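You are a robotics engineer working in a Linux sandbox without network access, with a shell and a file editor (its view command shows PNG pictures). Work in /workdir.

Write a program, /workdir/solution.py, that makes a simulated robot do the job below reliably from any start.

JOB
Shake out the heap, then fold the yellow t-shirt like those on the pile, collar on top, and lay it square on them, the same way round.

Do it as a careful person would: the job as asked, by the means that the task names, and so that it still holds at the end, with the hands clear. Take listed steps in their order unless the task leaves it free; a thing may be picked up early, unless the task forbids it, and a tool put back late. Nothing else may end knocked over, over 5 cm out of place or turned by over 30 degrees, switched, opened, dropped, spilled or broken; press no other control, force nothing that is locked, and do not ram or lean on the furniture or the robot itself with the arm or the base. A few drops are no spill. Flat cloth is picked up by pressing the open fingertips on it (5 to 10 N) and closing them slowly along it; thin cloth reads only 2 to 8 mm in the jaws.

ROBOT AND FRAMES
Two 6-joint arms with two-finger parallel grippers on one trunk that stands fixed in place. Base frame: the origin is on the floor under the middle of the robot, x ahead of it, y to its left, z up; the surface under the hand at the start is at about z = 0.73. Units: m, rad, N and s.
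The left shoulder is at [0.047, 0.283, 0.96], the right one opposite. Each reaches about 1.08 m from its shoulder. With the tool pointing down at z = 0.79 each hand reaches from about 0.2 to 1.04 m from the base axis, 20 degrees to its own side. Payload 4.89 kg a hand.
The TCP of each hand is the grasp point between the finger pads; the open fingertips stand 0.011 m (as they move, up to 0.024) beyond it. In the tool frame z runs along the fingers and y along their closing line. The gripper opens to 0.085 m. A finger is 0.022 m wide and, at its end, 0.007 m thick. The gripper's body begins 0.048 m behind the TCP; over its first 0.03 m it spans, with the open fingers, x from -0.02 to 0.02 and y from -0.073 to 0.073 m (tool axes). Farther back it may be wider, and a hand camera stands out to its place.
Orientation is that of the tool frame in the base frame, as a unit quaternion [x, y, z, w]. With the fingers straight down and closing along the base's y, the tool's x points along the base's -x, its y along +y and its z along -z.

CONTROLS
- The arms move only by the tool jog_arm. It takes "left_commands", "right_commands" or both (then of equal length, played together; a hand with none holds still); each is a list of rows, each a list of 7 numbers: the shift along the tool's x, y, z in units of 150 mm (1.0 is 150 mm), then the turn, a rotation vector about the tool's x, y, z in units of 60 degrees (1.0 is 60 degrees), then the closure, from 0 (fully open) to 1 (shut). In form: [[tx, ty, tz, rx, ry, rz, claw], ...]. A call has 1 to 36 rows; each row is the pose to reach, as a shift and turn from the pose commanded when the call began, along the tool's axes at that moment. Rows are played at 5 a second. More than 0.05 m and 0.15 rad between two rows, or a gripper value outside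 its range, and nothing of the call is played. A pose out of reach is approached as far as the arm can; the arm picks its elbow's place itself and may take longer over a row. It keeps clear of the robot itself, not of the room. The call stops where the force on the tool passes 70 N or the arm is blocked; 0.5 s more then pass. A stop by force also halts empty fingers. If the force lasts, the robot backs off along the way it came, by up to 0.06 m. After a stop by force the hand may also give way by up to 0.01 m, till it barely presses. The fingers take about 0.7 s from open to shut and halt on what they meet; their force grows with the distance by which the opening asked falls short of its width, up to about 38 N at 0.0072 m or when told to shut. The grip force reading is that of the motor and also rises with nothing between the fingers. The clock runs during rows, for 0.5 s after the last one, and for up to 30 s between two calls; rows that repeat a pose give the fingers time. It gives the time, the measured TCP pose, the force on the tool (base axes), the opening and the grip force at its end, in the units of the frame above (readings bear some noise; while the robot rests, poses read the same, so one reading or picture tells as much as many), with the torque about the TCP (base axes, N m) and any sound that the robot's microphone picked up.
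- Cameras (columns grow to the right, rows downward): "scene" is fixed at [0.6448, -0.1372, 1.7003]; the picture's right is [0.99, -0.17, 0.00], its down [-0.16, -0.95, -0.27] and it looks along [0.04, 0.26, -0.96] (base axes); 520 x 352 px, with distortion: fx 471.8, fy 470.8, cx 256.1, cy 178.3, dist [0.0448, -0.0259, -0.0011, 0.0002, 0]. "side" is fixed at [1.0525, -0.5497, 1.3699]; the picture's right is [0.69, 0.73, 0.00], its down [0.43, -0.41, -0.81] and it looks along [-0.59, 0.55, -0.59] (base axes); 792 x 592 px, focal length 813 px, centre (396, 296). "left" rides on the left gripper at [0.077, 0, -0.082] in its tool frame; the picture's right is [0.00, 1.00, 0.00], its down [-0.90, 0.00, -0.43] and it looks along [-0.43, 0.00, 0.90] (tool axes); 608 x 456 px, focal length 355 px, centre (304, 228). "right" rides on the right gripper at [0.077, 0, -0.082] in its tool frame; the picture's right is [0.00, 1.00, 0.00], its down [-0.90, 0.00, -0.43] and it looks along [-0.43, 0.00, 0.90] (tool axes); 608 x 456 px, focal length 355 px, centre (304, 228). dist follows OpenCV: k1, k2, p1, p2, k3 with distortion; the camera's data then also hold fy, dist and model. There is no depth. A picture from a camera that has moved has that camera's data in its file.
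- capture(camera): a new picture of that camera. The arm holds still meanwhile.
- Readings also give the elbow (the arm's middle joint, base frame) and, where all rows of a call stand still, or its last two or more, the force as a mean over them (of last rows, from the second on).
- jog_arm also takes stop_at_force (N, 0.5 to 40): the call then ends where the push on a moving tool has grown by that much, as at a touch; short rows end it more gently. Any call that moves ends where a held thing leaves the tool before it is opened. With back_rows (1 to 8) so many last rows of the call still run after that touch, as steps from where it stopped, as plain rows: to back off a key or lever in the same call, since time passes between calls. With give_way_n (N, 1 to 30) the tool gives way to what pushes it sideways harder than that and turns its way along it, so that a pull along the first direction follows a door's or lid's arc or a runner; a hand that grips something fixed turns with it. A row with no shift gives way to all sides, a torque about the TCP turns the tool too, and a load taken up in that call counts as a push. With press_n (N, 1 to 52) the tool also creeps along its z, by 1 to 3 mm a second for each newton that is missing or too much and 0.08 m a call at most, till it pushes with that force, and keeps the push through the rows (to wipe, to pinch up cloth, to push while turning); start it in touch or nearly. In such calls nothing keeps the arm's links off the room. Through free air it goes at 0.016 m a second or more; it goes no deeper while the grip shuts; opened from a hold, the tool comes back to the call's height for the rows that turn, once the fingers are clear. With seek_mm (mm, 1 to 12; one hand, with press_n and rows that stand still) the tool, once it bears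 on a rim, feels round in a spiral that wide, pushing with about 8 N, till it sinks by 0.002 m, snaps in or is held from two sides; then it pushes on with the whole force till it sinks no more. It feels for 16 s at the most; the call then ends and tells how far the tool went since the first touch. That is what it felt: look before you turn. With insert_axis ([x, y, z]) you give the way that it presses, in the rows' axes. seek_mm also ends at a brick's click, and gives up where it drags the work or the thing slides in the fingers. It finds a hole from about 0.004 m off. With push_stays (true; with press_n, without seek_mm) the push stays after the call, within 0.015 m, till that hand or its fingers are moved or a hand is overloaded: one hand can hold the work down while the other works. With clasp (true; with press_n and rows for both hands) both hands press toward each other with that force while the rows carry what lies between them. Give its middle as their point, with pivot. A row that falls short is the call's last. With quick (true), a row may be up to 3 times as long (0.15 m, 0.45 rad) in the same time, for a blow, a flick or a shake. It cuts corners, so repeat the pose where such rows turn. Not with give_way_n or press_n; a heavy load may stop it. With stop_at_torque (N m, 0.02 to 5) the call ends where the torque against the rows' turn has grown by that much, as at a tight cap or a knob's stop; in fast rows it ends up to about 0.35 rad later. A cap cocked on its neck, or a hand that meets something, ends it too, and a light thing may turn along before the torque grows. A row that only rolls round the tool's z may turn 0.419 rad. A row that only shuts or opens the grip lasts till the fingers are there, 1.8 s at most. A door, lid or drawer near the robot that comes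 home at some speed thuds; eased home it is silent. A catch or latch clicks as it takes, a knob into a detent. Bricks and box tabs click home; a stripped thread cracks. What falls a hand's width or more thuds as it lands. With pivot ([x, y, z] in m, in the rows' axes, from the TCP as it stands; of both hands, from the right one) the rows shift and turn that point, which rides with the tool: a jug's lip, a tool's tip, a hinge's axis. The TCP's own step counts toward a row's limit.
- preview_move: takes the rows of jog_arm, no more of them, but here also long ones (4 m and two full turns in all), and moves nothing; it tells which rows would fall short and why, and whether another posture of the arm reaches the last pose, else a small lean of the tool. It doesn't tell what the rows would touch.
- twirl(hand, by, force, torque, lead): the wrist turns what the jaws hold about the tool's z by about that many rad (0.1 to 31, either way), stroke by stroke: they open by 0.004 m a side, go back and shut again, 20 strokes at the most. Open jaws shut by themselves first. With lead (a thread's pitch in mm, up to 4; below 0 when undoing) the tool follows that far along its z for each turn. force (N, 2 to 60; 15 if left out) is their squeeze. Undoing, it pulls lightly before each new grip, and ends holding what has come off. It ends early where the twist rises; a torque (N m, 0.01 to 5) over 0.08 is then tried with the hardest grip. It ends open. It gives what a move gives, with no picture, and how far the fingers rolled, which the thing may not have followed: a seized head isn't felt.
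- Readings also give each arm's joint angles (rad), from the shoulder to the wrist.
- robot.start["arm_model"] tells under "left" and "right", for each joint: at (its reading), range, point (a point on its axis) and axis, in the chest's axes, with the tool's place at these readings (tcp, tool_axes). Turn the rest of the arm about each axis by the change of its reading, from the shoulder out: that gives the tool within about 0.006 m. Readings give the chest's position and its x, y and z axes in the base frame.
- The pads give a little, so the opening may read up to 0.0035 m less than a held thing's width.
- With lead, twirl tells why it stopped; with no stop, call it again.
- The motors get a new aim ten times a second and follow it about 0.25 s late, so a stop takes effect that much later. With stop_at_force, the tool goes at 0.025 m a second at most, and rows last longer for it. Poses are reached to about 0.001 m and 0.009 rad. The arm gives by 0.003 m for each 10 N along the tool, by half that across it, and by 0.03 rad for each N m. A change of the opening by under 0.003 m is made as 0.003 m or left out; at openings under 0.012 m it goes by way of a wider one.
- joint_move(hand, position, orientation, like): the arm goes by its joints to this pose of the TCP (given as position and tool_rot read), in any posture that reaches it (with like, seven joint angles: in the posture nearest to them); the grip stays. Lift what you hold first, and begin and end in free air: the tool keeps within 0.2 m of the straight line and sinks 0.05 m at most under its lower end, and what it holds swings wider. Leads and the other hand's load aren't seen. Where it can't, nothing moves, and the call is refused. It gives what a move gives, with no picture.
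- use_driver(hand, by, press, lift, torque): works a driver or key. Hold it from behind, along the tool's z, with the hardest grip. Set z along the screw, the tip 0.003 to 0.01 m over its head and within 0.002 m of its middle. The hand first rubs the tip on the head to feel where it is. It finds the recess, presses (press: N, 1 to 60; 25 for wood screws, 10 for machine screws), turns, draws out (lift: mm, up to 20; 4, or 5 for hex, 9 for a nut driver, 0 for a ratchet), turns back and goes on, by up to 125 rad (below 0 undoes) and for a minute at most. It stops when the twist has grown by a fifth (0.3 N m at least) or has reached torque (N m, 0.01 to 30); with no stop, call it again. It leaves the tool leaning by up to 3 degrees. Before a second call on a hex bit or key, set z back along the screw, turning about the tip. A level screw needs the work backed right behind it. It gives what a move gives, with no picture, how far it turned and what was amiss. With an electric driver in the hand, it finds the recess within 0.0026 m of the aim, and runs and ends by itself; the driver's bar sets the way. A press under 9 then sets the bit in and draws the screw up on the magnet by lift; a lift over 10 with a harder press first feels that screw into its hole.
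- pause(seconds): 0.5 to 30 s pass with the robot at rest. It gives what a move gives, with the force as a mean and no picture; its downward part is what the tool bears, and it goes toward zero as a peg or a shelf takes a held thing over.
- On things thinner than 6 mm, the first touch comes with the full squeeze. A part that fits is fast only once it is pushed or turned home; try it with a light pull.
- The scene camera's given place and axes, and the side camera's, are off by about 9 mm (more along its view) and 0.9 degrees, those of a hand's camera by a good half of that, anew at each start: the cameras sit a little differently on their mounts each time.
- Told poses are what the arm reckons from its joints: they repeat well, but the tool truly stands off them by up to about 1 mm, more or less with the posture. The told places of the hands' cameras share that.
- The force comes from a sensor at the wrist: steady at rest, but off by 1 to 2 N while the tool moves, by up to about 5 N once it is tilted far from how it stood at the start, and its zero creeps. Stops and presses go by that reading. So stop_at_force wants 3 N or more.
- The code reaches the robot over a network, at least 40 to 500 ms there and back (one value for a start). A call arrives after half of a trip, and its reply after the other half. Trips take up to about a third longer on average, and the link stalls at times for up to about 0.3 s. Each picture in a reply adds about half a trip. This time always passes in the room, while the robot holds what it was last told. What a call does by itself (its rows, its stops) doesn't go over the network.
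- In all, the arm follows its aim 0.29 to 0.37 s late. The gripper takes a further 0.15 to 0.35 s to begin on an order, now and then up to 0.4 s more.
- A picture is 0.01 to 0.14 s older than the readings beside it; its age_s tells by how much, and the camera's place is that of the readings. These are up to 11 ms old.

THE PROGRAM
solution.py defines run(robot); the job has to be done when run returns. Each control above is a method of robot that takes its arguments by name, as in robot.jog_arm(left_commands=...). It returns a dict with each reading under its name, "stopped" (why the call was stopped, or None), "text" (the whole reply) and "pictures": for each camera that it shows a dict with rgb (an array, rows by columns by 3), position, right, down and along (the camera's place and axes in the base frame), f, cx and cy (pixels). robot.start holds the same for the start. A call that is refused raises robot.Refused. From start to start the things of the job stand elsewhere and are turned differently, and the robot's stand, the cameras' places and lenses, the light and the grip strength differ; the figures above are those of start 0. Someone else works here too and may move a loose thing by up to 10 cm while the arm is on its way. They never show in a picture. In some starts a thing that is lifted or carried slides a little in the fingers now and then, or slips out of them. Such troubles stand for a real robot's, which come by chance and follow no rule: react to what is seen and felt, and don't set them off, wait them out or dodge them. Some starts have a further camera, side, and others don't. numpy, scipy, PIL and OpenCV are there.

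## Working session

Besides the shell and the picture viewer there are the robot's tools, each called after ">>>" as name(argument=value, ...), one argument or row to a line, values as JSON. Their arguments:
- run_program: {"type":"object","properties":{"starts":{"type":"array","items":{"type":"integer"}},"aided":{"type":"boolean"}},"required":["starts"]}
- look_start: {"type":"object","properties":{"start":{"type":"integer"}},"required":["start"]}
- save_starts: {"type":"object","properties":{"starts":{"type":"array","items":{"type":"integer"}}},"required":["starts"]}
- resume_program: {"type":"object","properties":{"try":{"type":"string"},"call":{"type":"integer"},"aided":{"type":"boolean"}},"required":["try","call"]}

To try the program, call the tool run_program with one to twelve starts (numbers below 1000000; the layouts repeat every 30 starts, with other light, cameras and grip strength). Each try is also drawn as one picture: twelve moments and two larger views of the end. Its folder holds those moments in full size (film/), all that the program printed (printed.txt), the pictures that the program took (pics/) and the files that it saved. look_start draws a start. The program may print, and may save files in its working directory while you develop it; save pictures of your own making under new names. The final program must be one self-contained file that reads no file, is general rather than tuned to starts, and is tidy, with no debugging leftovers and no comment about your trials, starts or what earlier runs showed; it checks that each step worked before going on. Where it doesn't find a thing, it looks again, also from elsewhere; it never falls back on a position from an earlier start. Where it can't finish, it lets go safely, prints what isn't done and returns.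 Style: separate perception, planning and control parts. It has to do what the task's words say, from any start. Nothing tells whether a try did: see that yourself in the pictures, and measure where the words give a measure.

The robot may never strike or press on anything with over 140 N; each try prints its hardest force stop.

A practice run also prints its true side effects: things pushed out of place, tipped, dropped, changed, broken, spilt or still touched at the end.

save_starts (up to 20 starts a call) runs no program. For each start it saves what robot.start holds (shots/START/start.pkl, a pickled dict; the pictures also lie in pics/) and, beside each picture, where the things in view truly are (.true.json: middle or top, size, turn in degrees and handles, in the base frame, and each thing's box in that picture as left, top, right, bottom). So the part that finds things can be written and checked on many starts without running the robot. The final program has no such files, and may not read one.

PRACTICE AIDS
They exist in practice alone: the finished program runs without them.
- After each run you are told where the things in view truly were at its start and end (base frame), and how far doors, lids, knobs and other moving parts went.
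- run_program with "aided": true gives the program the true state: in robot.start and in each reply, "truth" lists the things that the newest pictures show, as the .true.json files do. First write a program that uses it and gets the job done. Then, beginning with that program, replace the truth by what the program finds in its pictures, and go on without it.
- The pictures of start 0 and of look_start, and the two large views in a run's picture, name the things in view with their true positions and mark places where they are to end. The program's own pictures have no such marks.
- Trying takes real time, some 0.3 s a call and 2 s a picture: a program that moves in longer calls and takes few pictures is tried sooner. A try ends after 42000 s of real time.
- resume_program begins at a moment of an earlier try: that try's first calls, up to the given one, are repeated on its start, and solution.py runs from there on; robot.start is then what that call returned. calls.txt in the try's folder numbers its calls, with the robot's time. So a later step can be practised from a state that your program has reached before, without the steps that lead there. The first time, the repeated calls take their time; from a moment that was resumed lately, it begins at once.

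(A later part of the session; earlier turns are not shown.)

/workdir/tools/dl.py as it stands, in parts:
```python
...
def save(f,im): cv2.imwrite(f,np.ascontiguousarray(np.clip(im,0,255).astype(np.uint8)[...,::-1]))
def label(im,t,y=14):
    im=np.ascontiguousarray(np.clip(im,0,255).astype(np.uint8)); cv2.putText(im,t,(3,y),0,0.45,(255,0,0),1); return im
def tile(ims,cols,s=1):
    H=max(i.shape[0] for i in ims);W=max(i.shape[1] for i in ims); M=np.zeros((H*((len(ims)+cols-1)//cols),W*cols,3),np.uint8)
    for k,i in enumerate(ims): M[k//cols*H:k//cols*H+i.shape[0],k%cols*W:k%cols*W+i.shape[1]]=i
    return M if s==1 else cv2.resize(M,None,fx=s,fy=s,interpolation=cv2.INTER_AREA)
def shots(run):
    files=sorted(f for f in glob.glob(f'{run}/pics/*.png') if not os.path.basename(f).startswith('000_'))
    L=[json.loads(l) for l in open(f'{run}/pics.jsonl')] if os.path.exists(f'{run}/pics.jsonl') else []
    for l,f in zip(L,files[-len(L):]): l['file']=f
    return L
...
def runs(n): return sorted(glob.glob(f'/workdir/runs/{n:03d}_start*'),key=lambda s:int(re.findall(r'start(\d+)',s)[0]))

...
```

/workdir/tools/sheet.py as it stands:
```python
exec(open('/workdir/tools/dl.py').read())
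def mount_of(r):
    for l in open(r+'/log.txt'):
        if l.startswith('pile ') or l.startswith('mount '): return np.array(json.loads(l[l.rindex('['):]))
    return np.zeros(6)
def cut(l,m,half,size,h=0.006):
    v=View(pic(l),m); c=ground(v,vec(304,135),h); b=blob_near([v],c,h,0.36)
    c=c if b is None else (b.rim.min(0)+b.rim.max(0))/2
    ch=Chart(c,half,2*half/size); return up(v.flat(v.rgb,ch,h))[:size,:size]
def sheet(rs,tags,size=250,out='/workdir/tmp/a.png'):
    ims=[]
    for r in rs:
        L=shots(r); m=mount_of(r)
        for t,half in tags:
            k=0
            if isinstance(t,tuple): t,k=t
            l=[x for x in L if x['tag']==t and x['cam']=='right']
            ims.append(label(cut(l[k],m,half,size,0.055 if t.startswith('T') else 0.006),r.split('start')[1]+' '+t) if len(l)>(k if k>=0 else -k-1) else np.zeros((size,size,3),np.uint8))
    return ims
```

```bash
cd /workdir && cat tools/fin.py tools/dl.py; cut -c1-260 runs/016_start5/log.txt | grep -v "^rows" | tail -60; cat runs/016_start5/printed.txt
```

```text
exec(open('/workdir/tools/sheet.py').read())
def pile_of(r):
    l=[l for l in open(r+'/log.txt') if l.startswith('pile ')][-1]
    c=json.loads(l[l.index('['):l.index(']')+1]); t=l[l.index(']')+1:].split()
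    return Box(vec(*c),direction(float(t[0])),(float(t[1]),float(t[2])),float(t[3]))
def final(r,size=330,k=-3,tag='T'):
    L=[x for x in shots(r) if x['tag']==tag and x['cam']=='right']
    if len(L)<max(1,abs(k)): return np.zeros((size,size,3),np.uint8)
    P=pile_of(r); v=View(pic(L[k]),mount_of(r)); ch=Chart(P.centre,0.17,0.34/size,P.axis)
    im=up(v.flat(v.rgb,ch,0.058))[:size,:size].copy()
    B=Box(P.at(0.003),P.axis,(0.224,0.182))
    poly(im,ch,B.corners(),(255,0,0)); poly(im,ch,B.corners(0.025),(0,0,255))
    return label(im,r.split('start')[1]+' top %.3f'%shirt(L[k])['top_z'] if shirt(L[k]) else r.split('start')[1])
import sys, json, glob, pickle, os, re
sys.path.insert(0,'/workdir/tools')
for m in sorted(glob.glob('/workdir/src/[a-f]_*.py')): exec(open(m).read())

def loadpic(f):
    p=json.load(open(f.replace('.png','.json')))
    for k in ('position','right','down','along','dist'):
        if k in p: p[k]=np.array(p[k],float)
    p['rgb']=cv2.imread(f)[...,::-1].copy()
    return p
def save(f,im): cv2.imwrite(f,np.ascontiguousarray(np.clip(im,0,255).astype(np.uint8)[...,::-1]))
def label(im,t,y=14):
    im=np.ascontiguousarray(np.clip(im,0,255).astype(np.uint8)); cv2.putText(im,t,(3,y),0,0.45,(255,0,0),1); return im
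def tile(ims,cols,s=1):
    H=max(i.shape[0] for i in ims);W=max(i.shape[1] for i in ims); M=np.zeros((H*((len(ims)+cols-1)//cols),W*cols,3),np.uint8)
    for k,i in enumerate(ims): M[k//cols*H:k//cols*H+i.shape[0],k%cols*W:k%cols*W+i.shape[1]]=i
    return M if s==1 else cv2.resize(M,None,fx=s,fy=s,interpolation=cv2.INTER_AREA)
def shots(run):
    files=sorted(f for f in glob.glob(f'{run}/pics/*.png') if not os.path.basename(f).startswith('000_'))
    L=[json.loads(l) for l in open(f'{run}/pics.jsonl')] if os.path.exists(f'{run}/pics.jsonl') else []
    for l,f in zip(L,files[-len(L):]): l['file']=f
    return L
def shirt(l): return ([t for t in l['truth'] or [] if t['name'].startswith('yellow')]+[None])[0]
def up(im): return np.ascontiguousarray(np.clip(im,0,255).astype(np.uint8)[::-1,::-1])
def px(ch,xy):
    c=2*ch.middle-ch.cell_of(np.asarray(xy,float)[...,:2]); return np.round(c[...,::-1]).astype(int)
def dot(im,ch,xy,col=(255,0,0),r=2): cv2.circle(im,tuple(int(v) for v in px(ch,xy)),r,col,-1)
def poly(im,ch,pts,col=(255,0,0),closed=True): cv2.polylines(im,[px(ch,pts).astype(np.int32)],closed,col,1)
def runs(n): return sorted(glob.glob(f'/workdir/runs/{n:03d}_start*'),key=lambda s:int(re.findall(r'start(\d+)',s)[0]))

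def pic(l):
    p=loadpic(l['file'])
    if l.get('tcp'): p['tool']=(np.array(l['tcp']),Rotation.from_quat(l['rot']).as_matrix())
    p['opening']=l.get('opening',0.085)
    return p
def ground(v,px,h):
    r=v.ray(px); return v.position[:2]+r[:2]*(TABLE+h-v.position[2])/r[2]
#37 PIC 14 F1 {"lies_open": 0.74, "top_z": 0.768}
shirt [0.6073, -0.2574] -1.7094 0.4052 0.3164 0.0000 0.1083 0 [0.088, 0.09, 0.09, 0.091, 0.092]
shirt [0.6073, -0.2574] -1.7094 0.4052 0.3164 0.0000 0.1083 2 [0.157, 0.159, 0.162, 0.248, 0.187]
#38 t=112.5 F2 14 rows 17s l[0.778, -0.093, 0.073, -1.708, -0.002, 0.004] f[-1.0, 0.0, -0.0] o0.0295 r[0.833, -0.385, 0.075, 1.43, -0.148, 0.004] f[0.0, -0.0, -0.0] o0.0299
#39 PIC 15 F2 {"lies_open": 0.74, "top_z": 0.768}
shift 0.0028
#40 t=115.6 F2 6 rows 132s l[0.778, -0.093, 0.004, -1.708, -0.0, 0.003] f[-4.0, 1.0, 10.0] o0.0036 r[0.833, -0.385, 0.002, 1.43, -0.149, 0.005] f[-1.0, -0.0, 5.0] o0.0025
#41 t=120.6 F2 18 rows 286s l[0.658, -0.082, 0.09, -1.711, -0.153, 0.702] f[-2.0, -1.0, 1.0] o0.0223 r[0.535, -0.337, 0.094, 1.432, -0.146, -0.7] f[1.0, 0.0, 0.0] o0.0223
#42 t=124.3 F2 14 rows 13s l[0.5, 0.3, 0.279, -0.602, 0.103, -0.002] f[-1.0, -1.0, -1.0] o0.0504 r[0.614, -0.258, 0.365, 0.002, -0.15, 0.0] f[1.0, -1.0, -0.0] o0.0853
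#43 PIC 16 F2 {"lies_open": 0.5, "top_z": 0.764}
shirt [0.6143, -0.2552] -1.7133 0.4052 0.3164 0.0000 0.0727 0 [0.085, 0.088, 0.085, 0.085, 0.084]
strip [0.6127, -0.2539] -1.7183 0.4187 0.1765 0.0000 0.941
#44 t=129.4 X 18 rows 19s l[0.518, -0.417, 0.074, -0.147, 0.451, 0.005] f[-1.0, -1.0, 0.0] o0.0353 r[0.653, -0.448, 0.075, -0.149, -0.298, 0.006] f[1.0, 0.0, 0.0] o0.0353
#45 PIC 17 X {"lies_open": 0.5, "top_z": 0.764}
shift 0.0045
#46 t=136.8 X 6 rows 477s r[0.654, -0.446, 0.004, -0.144, -0.292, 0.005] f[1.0, 3.0, 10.0] o0.0029 l[0.519, -0.416, 0.004, -0.144, 0.453, 0.0] f[-0.0, 2.0, 8.0] o0.0076
#47 t=142.8 X 24 rows 359s r[0.733, -0.0, 0.088, -0.146, -0.152, -0.207] f[0.0, -1.0, -0.0] o0.0223 l[0.567, 0.014, 0.087, -0.146, 0.448, -0.206] f[-1.0, -0.0, -0.0] o0.0223
#48 t=146.4 X 10 rows 112s l[0.5, 0.374, 0.28, -0.597, 0.101, -0.002] f[-1.0, 0.0, -0.0] o0.0504 r[0.643, -0.125, 0.326, 0.0, -0.152, -0.002] f[1.0, -0.0, -1.0] o0.0850
#49 PIC 18 X {"lies_open": 0.3, "top_z": 0.791}
#50 t=151.7 P 16 rows 15s l[0.5, 0.3, 0.28, -0.597, 0.101, -0.002] f[-1.0, 0.0, -0.0] o0.0504 r[0.753, -0.73, 0.325, 0.0, -0.152, -0.002] f[0.0, -0.0, -0.0] o0.0850
#51 PIC 19 P {"lies_open": 0.3, "top_z": 0.791}
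#52 t=157.4 K 18 rows 17s l[0.5, 0.447, 0.28, -0.597, 0.101, -0.002] f[-0.0, -0.0, -0.0] o0.0504 r[0.633, -0.052, 0.326, 0.0, -0.152, -0.002] f[1.0, -1.0, -0.0] o0.0850
#53 PIC 20 K {"lies_open": 0.3, "top_z": 0.791}
packet [0.6111, -0.0427] 1.6338 0.2461 0.1793 0.0000 [0.0234, 0.0109] 0.7387
tow -1 [1.04, 0.63, 0.39, 0.06, -0.28, -0.57, -0.75, -0.8, -0.8, -0.8, -0.61, -0.24, 0.05] 0.0034 0.0026
#54 t=160.3 T 8 rows 11s l[0.5, 0.447, 0.28, -0.597, 0.101, -0.002] f[-0.0, -0.0, -0.0] o0.0504 r[0.69, -0.147, 0.078, 0.653, 0.151, 0.002] f[0.0, 0.0, 0.0] o0.0605
#55 PIC 21 T {"lies_open": 0.3, "top_z": 0.791}
shift 0.006
#56 t=164.4 T 6 rows 212s r[0.69, -0.144, 0.011, 0.652, 0.157, 0.008] f[-2.0, 4.0, 19.0] o0.0076
#57 t=172.3 T 34 rows 556s r[0.87, -0.66, 0.07, -0.43, 0.6, 0.599] f[2.0, 1.0, 0.0] o0.0068
#58 PIC 22 T {"lies_open": 0.36, "top_z": 0.835}
bearing None
#59 t=174.5 T 5 rows 129s r[0.795, -0.704, 0.1, -0.658, 0.457, 0.601] f[2.0, 0.0, 1.0] o0.0068
#60 PIC 23 T {"lies_open": 0.34, "top_z": 0.864}
bearing None
#61 t=176.2 T 3 rows 63s r[0.75, -0.74, 0.101, -0.719, 0.303, 0.603] f[2.0, 1.0, 0.0] o0.0068
#62 PIC 24 T {"lies_open": 0.33, "top_z": 0.865}
bearing None
#63 t=178.0 T 2 rows 72s r[0.714, -0.775, 0.09, -0.745, 0.3, 0.597] f[2.0, 1.0, 0.0] o0.0068
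#64 PIC 25 T {"lies_open": 0.33, "top_z": 0.854}
bearing -0.3051
tow -1.0 [0.09, -0.77, 0.7, 0.8] 0.047 -0.2074
#65 t=182.7 T 14 rows 121s r[0.637, -0.835, 0.151, -0.939, 0.152, 0.6] f[2.0, 1.0, 0.0] o0.0349
#66 t=185.6 L 10 rows 7s l[0.5, 0.3, 0.28, -0.597, 0.099, -0.001] f[-1.0, 0.0, -1.0] o0.0504 r[0.749, -0.73, 0.364, 0.002, -0.154, 0.004] f[-0.0, -0.0, 0.0] o0.0853
#67 PIC 26 L {"lies_open": 0.37, "top_z": 0.817}
laid [0.7553, -0.721] 0.3055 0.2461 0.1793 0.0000 [0.0159, 0.0048] -0.0133 0.0171
tow 1 [0.01, 0.19, 0.18, 0.16] 0.0098 -0.0046
tow -1 [0.01, -0.02, -0.01, -0.01] 0.0058 -0.0141
#68 t=188.4 T 8 rows 6s l[0.5, 0.3, 0.28, -0.597, 0.101, -0.002] f[-1.0, 0.0, -1.0] o0.0504 r[0.674, -0.823, 0.124, -0.679, -0.001, 0.002] f[1.0, 0.0, 0.0] o0.0601
#69 t=192.9 T 6 rows 132s r[0.678, -0.822, 0.06, -0.674, 0.014, 0.009] f[4.0, 5.0, 22.0] o0.0076
#70 t=196.0 T 8 rows 104s r[0.669, -0.829, 0.16, -0.68, -0.003, 0.103] f[0.0, -0.0, -0.0] o0.0353
#71 t=198.1 L 6 rows 6s l[0.5, 0.3, 0.28, -0.597, 0.101, -0.002] f[-1.0, 0.0, -0.0] o0.0504 r[0.749, -0.73, 0.364, -0.002, -0.152, -0.002] f[0.0, -0.0, -1.0] o0.0853
#72 PIC 27 L {"lies_open": 0.38, "top_z": 0.816}
laid [0.7414, -0.7403] 0.2350 0.2461 0.1793 0.0000 [-0.0033, -0.0092] -0.0838 0.0198
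tow 1 [0.01, 0.04, 0.04, 0.04] 0.0166 -0.0828
tow -1 [0.01, 0.13, 0.13, 0.13] 0.0219 -0.0802
#73 t=200.5 E 6 rows 9s l[0.5, 0.3, 0.28, -0.597, 0.101, -0.002] f[-1.0, -0.0, -0.0] o0.0504 r[0.589, -0.73, 0.246, 0.0, 0.452, 0.0] f[2.0, 0.0, 1.0] o0.0853
#74 PIC 28 E {"lies_open": 0.38, "top_z": 0.816}
#75 t=204.5 E 14 rows 9s l[0.5, 0.3, 0.28, -0.597, 0.101, -0.002] f[-1.0, 0.0, -0.0] o0.0504 r[0.742, -0.599, 0.202, -1.57, 0.503, -0.003] f[0.0, -1.0, -0.0] o0.0853
#76 PIC 29 E {"lies_open": 0.38, "top_z": 0.816}
The shirt lies folded on the pile.
```

```bash
cd /workdir && cat > tmp/v2.py <<'E'
import sys
exec(open('/workdir/tools/fin.py').read())
R=runs(int(sys.argv[1]))
if len(sys.argv)>2: R=[r for r in R if r.split('start')[1] in sys.argv[2:]]
T=[(('S2',-1),.26),(('F1',-1),.26),(('F2',-1),.24),(('X',-1),.16),]
ims=sheet(R[:6],T,300)
save('/workdir/tmp/a.png',tile(ims,4))
if R[6:]:
    ims=sheet(R[6:],T,300)
    save('/workdir/tmp/b.png',tile(ims,4))
E
python3 tmp/v2.py 16
```

```text
(no output)
```

View /workdir/tmp/a.png

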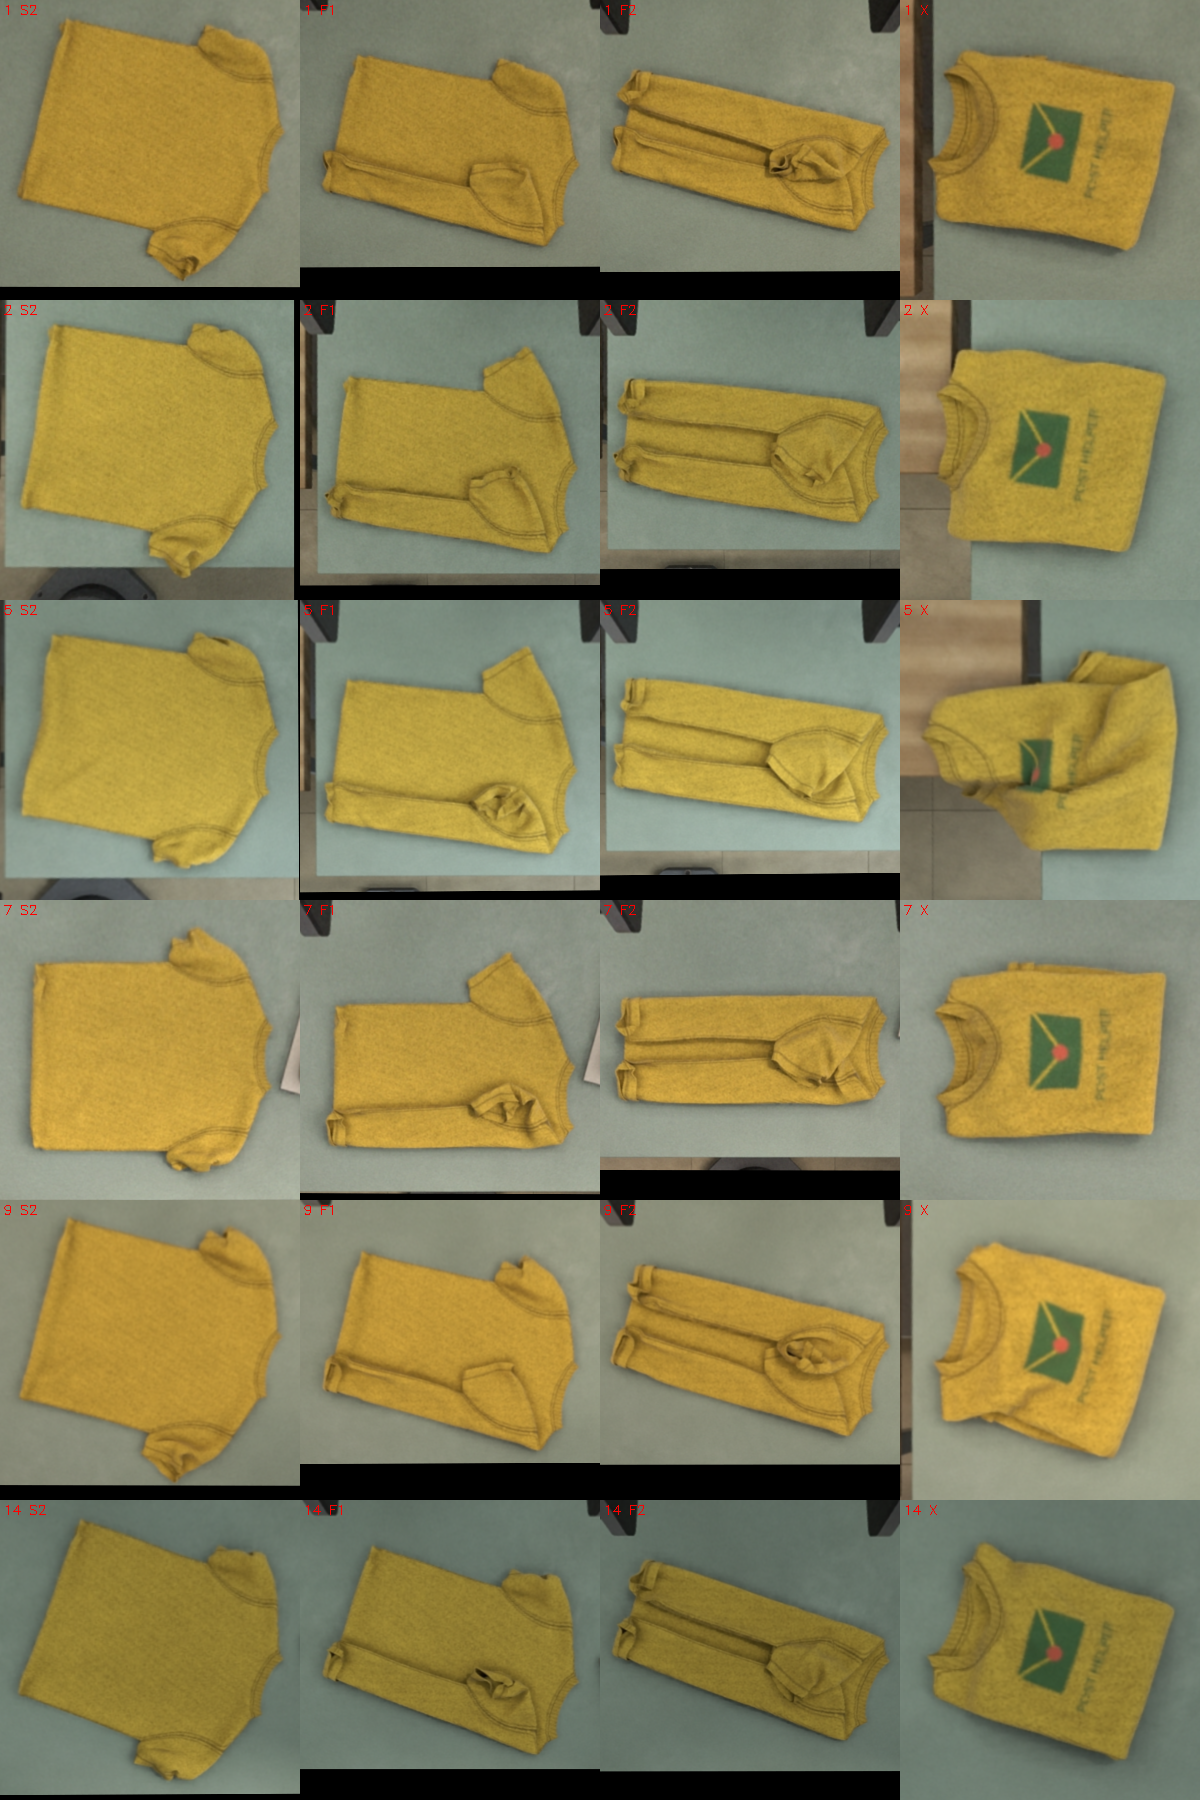

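View /workdir/tmp/b.png

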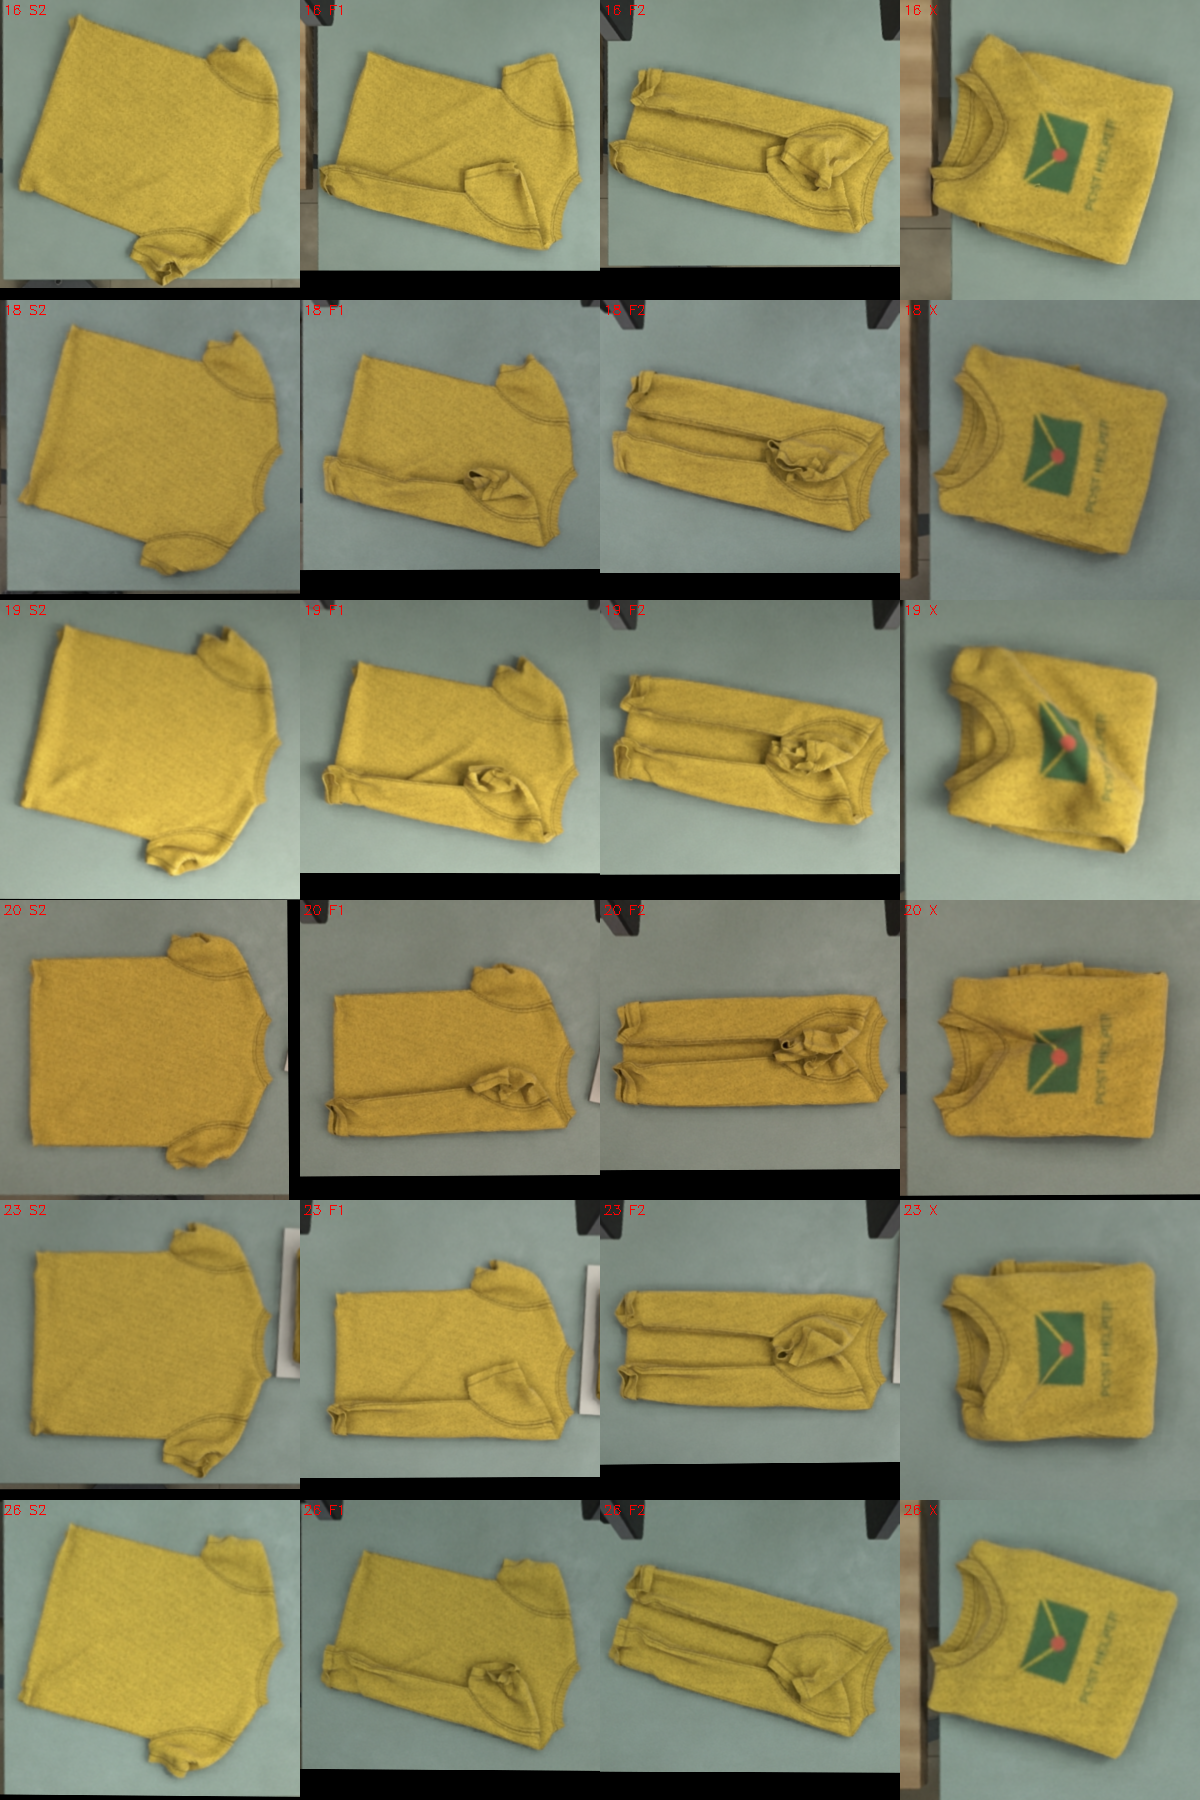

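```bash
cd /workdir && ls runs/016_start5/film; grep "^table" runs/016_*/log.txt; grep -A6 "^strip" runs/016_start19/log.txt | cut -c1-330 | head -40; cat runs/016_start19/printed.txt; for s in 1 2 5 7 9 14 16 18 19 20 23 26; do echo $s $(grep " X 6 rows" runs/016_start$s/log.txt | cut -c1-230); done
```

```text
00_0s.png
01_14s.png
02_32s.png
03_46s.png
04_60s.png
05_77s.png
06_104s.png
07_121s.png
08_137s.png
09_157s.png
10_193s.png
11_205s.png
runs/016_start1/log.txt:table 0.3 0.09 [0.42, -0.18] [0.63, 0.01] 1.309 0.0
runs/016_start14/log.txt:table 0.3 0.23 [0.42, -0.04] [0.65, 0.09] 1.2217 0.0
runs/016_start16/log.txt:table 0.4 -0.065 [0.48, -0.335] [0.71, -0.135] 1.2217 0.08
runs/016_start18/log.txt:table 0.3 -0.07 [0.42, -0.34] [0.61, -0.13] 1.309 0.0
runs/016_start19/log.txt:table 0.295 0.085 [0.42, -0.185] [0.635, 0.005] 1.309 0.0
runs/016_start2/log.txt:table 0.445 -0.015 [0.525, -0.285] [0.715, -0.065] 1.3963 0.08
runs/016_start20/log.txt:table 0.345 0.23 [0.425, -0.04] [0.595, 0.12] 1.5708 0.0
runs/016_start23/log.txt:table 0.34 0.375 [0.42, 0.0] [0.59, 0.155] 1.5708 0.0
runs/016_start26/log.txt:table 0.3 0.04 [0.42, -0.23] [0.62, -0.03] 1.309 0.0
runs/016_start5/log.txt:table 0.445 -0.015 [0.525, -0.285] [0.715, -0.065] 1.3963 0.08
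runs/016_start7/log.txt:table 0.345 0.38 [0.425, 0.0432] [0.595, 0.22] 1.5708 0.08
runs/016_start9/log.txt:table 0.3 0.085 [0.42, -0.185] [0.63, 0.005] 1.309 0.0
strip [0.5884, -0.1987] -1.7748 0.4195 0.1793 0.0000 0.9192
#44 t=134.5 X 18 rows 26s l[0.483, -0.364, 0.075, -0.206, 0.3, 0.001] f[-0.0, 1.0, -0.0] o0.0344 r[0.623, -0.387, 0.074, -0.201, -0.299, 0.002] f[0.0, -0.0, -1.0] o0.0344
#45 PIC 17 X {"lies_open": 0.49, "top_z": 0.772}
shift 0.004
#46 t=138.6 X 6 rows 196s r[0.624, -0.385, 0.004, -0.205, -0.299, 0.006] f[1.0, 3.0, 11.0] o0.0048 l[0.484, -0.364, 0.004, -0.207, 0.307, -0.0] f[1.0, 2.0, 7.0] o0.0020
#47 t=143.0 X 24 rows 392s r[0.701, -0.007, 0.017, -0.206, -0.014, -0.686] f[1.0, -1.0, -1.0] o0.0040 l[0.565, 0.025, 0.017, -0.202, 0.583, -0.685] f[0.0, 0.0, 0.0] o0.0000 stopped in row 16 (left hand): the held thing left the tool; the commanded pose is now the measured one
#48 t=145.9 X 6 rows 202s l[0.565, 0.025, 0.15, -0.205, 0.585, -0.686] f[-0.0, 1.0, -0.0] o0.0220 r[0.702, -0.006, 0.15, -0.204, -0.013, -0.682] f[1.0, -1.0, -1.0] o0.0220
Looking again, as the move was cut short (stopped in row 16 (left hand): the held thing left the tool; the commanded pose is now the measured one).
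Not done: laying it square on the pile; a corner lies 0.072 m off the pile's.
1 #46 t=122.6 X 6 rows 503s r[0.605, -0.393, 0.004, -0.229, -0.295, 0.002] f[2.0, 2.0, 10.0] o0.0064 l[0.474, -0.35, 0.005, -0.231, 0.301, 0.003] f[2.0, 3.0, 9.0] o0.0068
2 #46 t=128.6 X 6 rows 452s r[0.664, -0.439, 0.004, -0.128, -0.294, 0.005] f[1.0, 2.0, 9.0] o0.0065 l[0.513, -0.41, 0.004, -0.131, 0.453, 0.001] f[3.0, 1.0, 7.0] o0.0025
5 #46 t=136.8 X 6 rows 477s r[0.654, -0.446, 0.004, -0.144, -0.292, 0.005] f[1.0, 3.0, 10.0] o0.0029 l[0.519, -0.416, 0.004, -0.144, 0.453, 0.0] f[-0.0, 2.0, 8.0] o0.0076
7 #46 t=138.8 X 6 rows 485s l[0.586, -0.168, 0.004, -0.008, -0.299, 0.001] f[-0.0, 0.0, 9.0] o0.0044 r[0.459, -0.164, 0.004, -0.007, 0.301, 0.009] f[1.0, 3.0, 11.0] o0.0044
9 #46 t=132.3 X 6 rows 446s r[0.599, -0.384, 0.004, -0.262, -0.296, 0.004] f[-1.0, 2.0, 11.0] o0.0069 l[0.456, -0.341, 0.003, -0.262, 0.304, -0.002] f[-2.0, 0.0, 8.0] o0.0033
14 #46 t=128.3 X 6 rows 488s l[0.585, -0.298, 0.005, -0.338, 0.004, 0.003] f[0.0, 2.0, 10.0] o0.0039 r[0.456, -0.243, 0.004, -0.337, 0.455, 0.006] f[1.0, 1.0, 10.0] o0.0047
16 #46 t=129.3 X 6 rows 502s r[0.611, -0.497, 0.003, -0.27, -0.294, 0.003] f[1.0, 2.0, 9.0] o0.0048 l[0.469, -0.46, 0.004, -0.269, 0.603, -0.0] f[0.0, 0.0, 6.0] o0.0040
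18 #46 t=133.4 X 6 rows 421s r[0.578, -0.515, 0.004, -0.248, -0.146, 0.004] f[0.0, 2.0, 10.0] o0.0047 l[0.441, -0.484, 0.004, -0.249, 0.601, 0.004] f[0.0, 2.0, 9.0] o0.0027
19 #46 t=138.6 X 6 rows 196s r[0.624, -0.385, 0.004, -0.205, -0.299, 0.006] f[1.0, 3.0, 11.0] o0.0048 l[0.484, -0.364, 0.004, -0.207, 0.307, -0.0] f[1.0, 2.0, 7.0] o0.0020 #48 t=145.9 X 6 rows 202s l[0.565, 0.025, 0.15, -0.205, 0.585, -0.686] f[-0.0, 1.0, -0.0] o0.0220 r[0.702, -0.006, 0.15, -0.204, -0.013, -0.682] f[1.0, -1.0, -1.0] o0.0220
20 #46 t=145.1 X 6 rows 469s l[0.67, -0.265, 0.004, 0.01, 0.154, 0.001] f[-1.0, 1.0, 6.0] o0.0032 r[0.537, -0.274, 0.004, 0.012, 0.76, 0.004] f[1.0, 3.0, 9.0] o0.0023
23 #46 t=137.9 X 6 rows 507s l[0.65, -0.24, 0.005, -0.018, 0.006, 0.002] f[-0.0, 3.0, 11.0] o0.0032 r[0.51, -0.225, 0.003, -0.013, 0.609, 0.006] f[4.0, 2.0, 13.0] o0.0068
26 #46 t=121.0 X 6 rows 360s r[0.587, -0.426, 0.004, -0.274, -0.292, 0.004] f[1.0, 3.0, 10.0] o0.0036 l[0.449, -0.378, 0.005, -0.276, 0.3, 0.003] f[1.0, 2.0, 7.0] o0.0043
```

View /workdir/runs/016_start5/film.png

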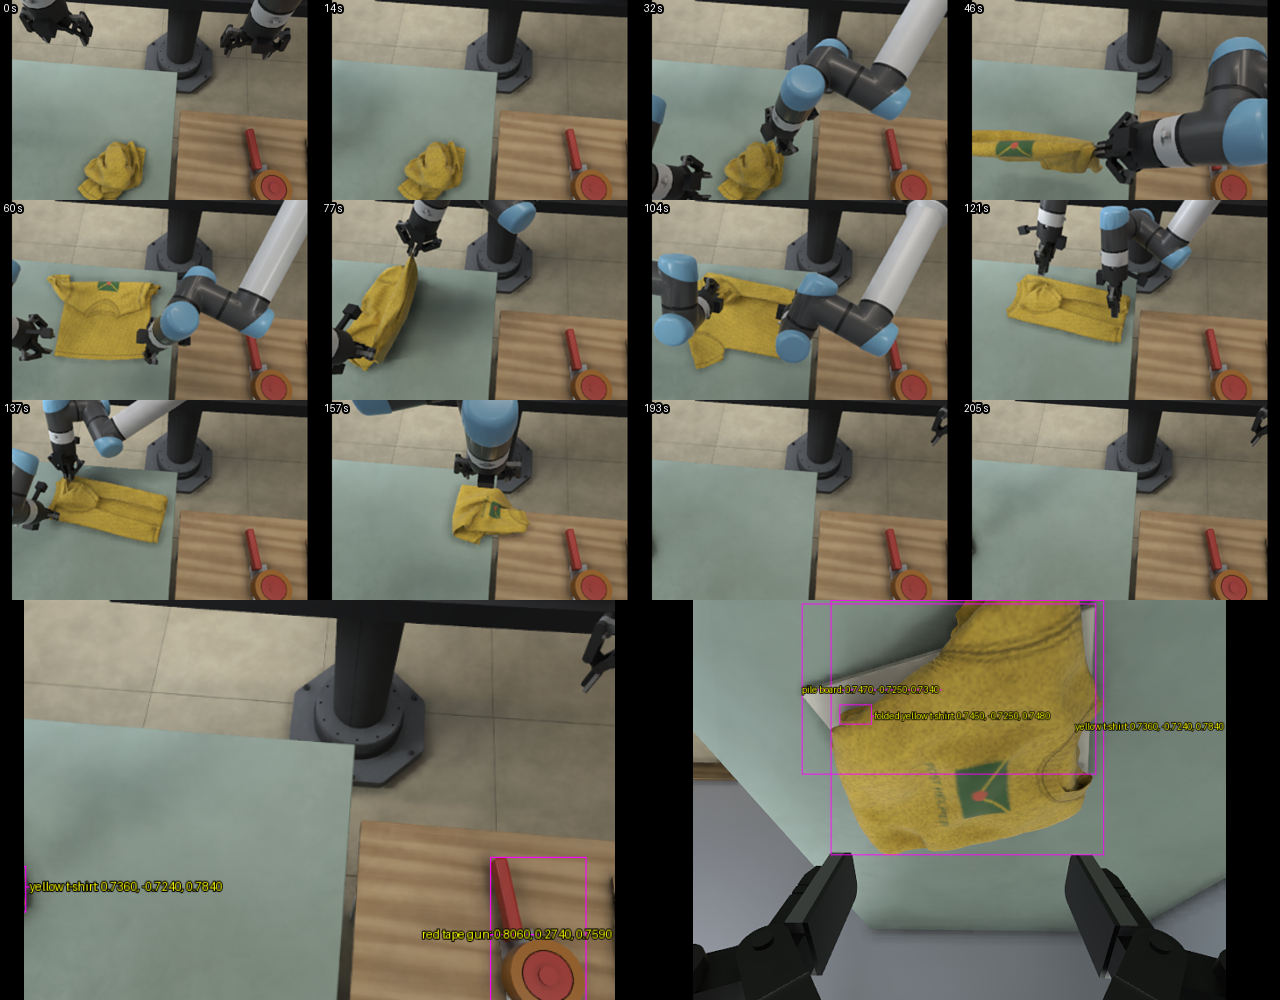

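```bash
cd /workdir && for n in 013 014 015 016; do for r in runs/${n}_start*; do echo -n "$(basename $r): "; grep " X " $r/log.txt | grep rows | awk '{printf "%s/%s ", $4,$6}'; grep " X 6 rows" $r/log.txt | head -1| grep -o "o0\.[0-9]*" | tr '\n' ' '; grep -m1 "^packet" $r/log.txt | awk '{print $5,$6,$NF}'; echo; done; done | grep -v "^$"
cat > tmp/d.py <<'E'
import sys
exec(open('/workdir/tools/fin.py').read())
R=runs(int(sys.argv[1]))
ims=[]
for r in R:
    L=[x for x in shots(r) if x['tag']=='T'][1:5]
    ims+=[label(pic(l)['rgb'],r.split('start')[1]) for l in L]+[np.zeros((456,608,3),np.uint8)]*(4-len(L))
save('/workdir/tmp/a.png',tile(ims[:24],4,0.55));save('/workdir/tmp/b.png',tile(ims[24:],4,0.55))
E
python3 tmp/d.py 16
```

```text
013_start0: 16/19s 6/441s 16/418s 4/198s 11/84s o0.0044 o0.0039 0.2017 0.1708 0.9075
013_start1: 15/18s 6/491s 17/393s 10/237s 10/48s o0.0029 o0.0040 0.2185 0.1909 0.9029
013_start11: 16/17s 6/485s 16/495s 5/179s 11/53s o0.0076 o0.0040 0.1919 0.1679 0.8843
013_start14: 13/20s 6/466s 16/454s 4/159s 21/20s o0.0031 o0.0055 0.19 0.2085 0.8117
013_start16: 18/20s 6/512s 16/432s 4/181s 11/32s o0.0048 o0.0040 0.1982 0.1789 0.8873
013_start18: 17/17s 6/535s 4/476s 16/379s 8/282s 11/20s o0.0025 o0.0000 0.1873 0.2171 0.8098
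013_start19: 16/16s 6/520s 16/367s 8/264s 10/68s o0.0048 o0.0048 0.2137 0.1751 0.9322
013_start2: 17/16s 6/445s 16/342s 8/209s 11/45s o0.0031 o0.0068 0.2154 0.1721 0.9145
013_start23: 25/27s 6/517s 16/327s 8/249s 11/57s o0.0040 o0.0068 0.2009 0.1724 0.8985
013_start4: 17/17s 6/484s 17/377s 5/195s 11/70s o0.0088 o0.0024 0.2072 0.1864 0.9073
013_start6: 16/21s 6/594s 16/419s 5/189s 11/49s o0.0035 o0.0064 0.2118 0.1898 0.9202
013_start9: 16/17s 6/462s 16/401s 9/242s 10/11s o0.0033 o0.0023 0.203 0.1924 0.9119
014_start0: 18/23s 6/288s 25/287s 12/9s o0.0075 o0.0052 0.2069 0.1736 0.9251
014_start13: 18/17s 6/331s 25/361s 12/35s o0.0032 o0.0028 0.2201 0.1852 0.9223
014_start14: 18/17s 6/331s 25/331s 12/15s o0.0066 o0.0082 0.2063 0.1720 0.93
014_start16: 18/15s 6/346s 24/315s 10/16s o0.0040 o0.0044 0.2099 0.1939 0.9284
014_start18: 20/13s 2/5s 2/3s 
014_start2: 18/19s 6/355s 24/271s 12/29s o0.0028 o0.0053 0.2085 0.1833 0.9128
014_start23: 28/23s 6/294s 24/347s 12/28s o0.0028 o0.0028 0.2094 0.1706 0.9267
014_start26: 18/12s 6/342s 24/396s 12/34s o0.0060 o0.0041 0.2093 0.1692 0.9325
014_start5: 18/19s 6/202s 24/382s 12/23s o0.0061 o0.0043 0.2093 0.1922 0.911
014_start6: 18/17s 6/322s 25/423s 12/12s o0.0045 o0.0029 0.2155 0.1713 0.9161
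014_start7: 28/19s 6/261s 24/300s 12/11s o0.0036 o0.0041 0.2146 0.1744 0.9275
014_start8: 18/20s 6/165s 25/270s 12/13s o0.0041 o0.0019 0.2108 0.1774 0.924
015_start0: 16/25s 6/291s 25/163s 10/7s o0.0060 o0.0023 0.2134 0.1839 0.8806
015_start14: 32/22s 6/226s 24/391s 22/41s o0.0035 o0.0051 0.2308 0.1840 0.9101
015_start16: 18/12s 6/408s 25/291s 10/6s o0.0072 o0.0060 0.2177 0.1901 0.9099
015_start18: 30/16s 8/4s 8/3s 
015_start2: 18/16s 6/394s 24/256s 10/28s o0.0059 o0.0028 0.2145 0.1831 0.8926
015_start20: 28/21s 6/424s 25/277s 12/33s o0.0044 o0.0044 0.2284 0.1940 0.8609
015_start23: 28/19s 6/408s 24/264s 12/10s o0.0076 o0.0032 0.2118 0.1821 0.9076
015_start26: 18/16s 6/227s 24/361s 10/20s o0.0053 o0.0067 0.2220 0.1780 0.9094
015_start5: 18/15s 6/122s 24/401s 10/20s o0.0032 o0.0036 0.2142 0.1815 0.941
015_start6: 16/13s 6/441s 25/249s 10/15s o0.0038 o0.0038 0.2154 0.1756 0.8993
015_start7: 18/15s 6/444s 24/294s 12/11s o0.0041 o0.0048 0.2199 0.1779 0.9386
015_start8: 18/13s 6/415s 25/249s 10/31s o0.0044 o0.0022 0.2314 0.1860 0.8867
016_start1: 18/15s 6/503s 24/385s 10/41s o0.0064 o0.0068 0.2306 0.1768 0.8876
016_start14: 32/20s 6/488s 24/428s 12/10s o0.0039 o0.0047 0.2215 0.1668 0.9261
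016_start16: 20/26s 6/502s 24/371s 10/9s o0.0048 o0.0040 0.2192 0.1928 0.9186
016_start18: 20/19s 6/421s 24/284s 10/11s o0.0047 o0.0027 0.2130 0.1754 0.902
016_start19: 18/26s 6/196s 24/392s 6/202s 12/27s o0.0048 o0.0020 0.2101 0.1878 0.8974
016_start2: 18/14s 6/452s 24/398s 10/90s o0.0065 o0.0025 0.2229 0.1928 0.8705
016_start20: 28/20s 6/469s 24/423s 12/109s o0.0032 o0.0023 0.2320 0.1722 0.8815
016_start23: 28/30s 6/507s 24/416s 12/8s o0.0032 o0.0068 0.2091 0.1798 0.8994
016_start26: 18/20s 6/360s 24/486s 10/22s o0.0036 o0.0043 0.2218 0.1816 0.8998
016_start5: 18/19s 6/477s 24/359s 10/112s o0.0029 o0.0076 0.2461 0.1793 0.7387
016_start7: 18/21s 6/485s 24/395s 12/32s o0.0044 o0.0044 0.2300 0.1736 0.8823
016_start9: 16/21s 6/446s 24/357s 10/15s o0.0069 o0.0033 0.2071 0.1834 0.9096
```

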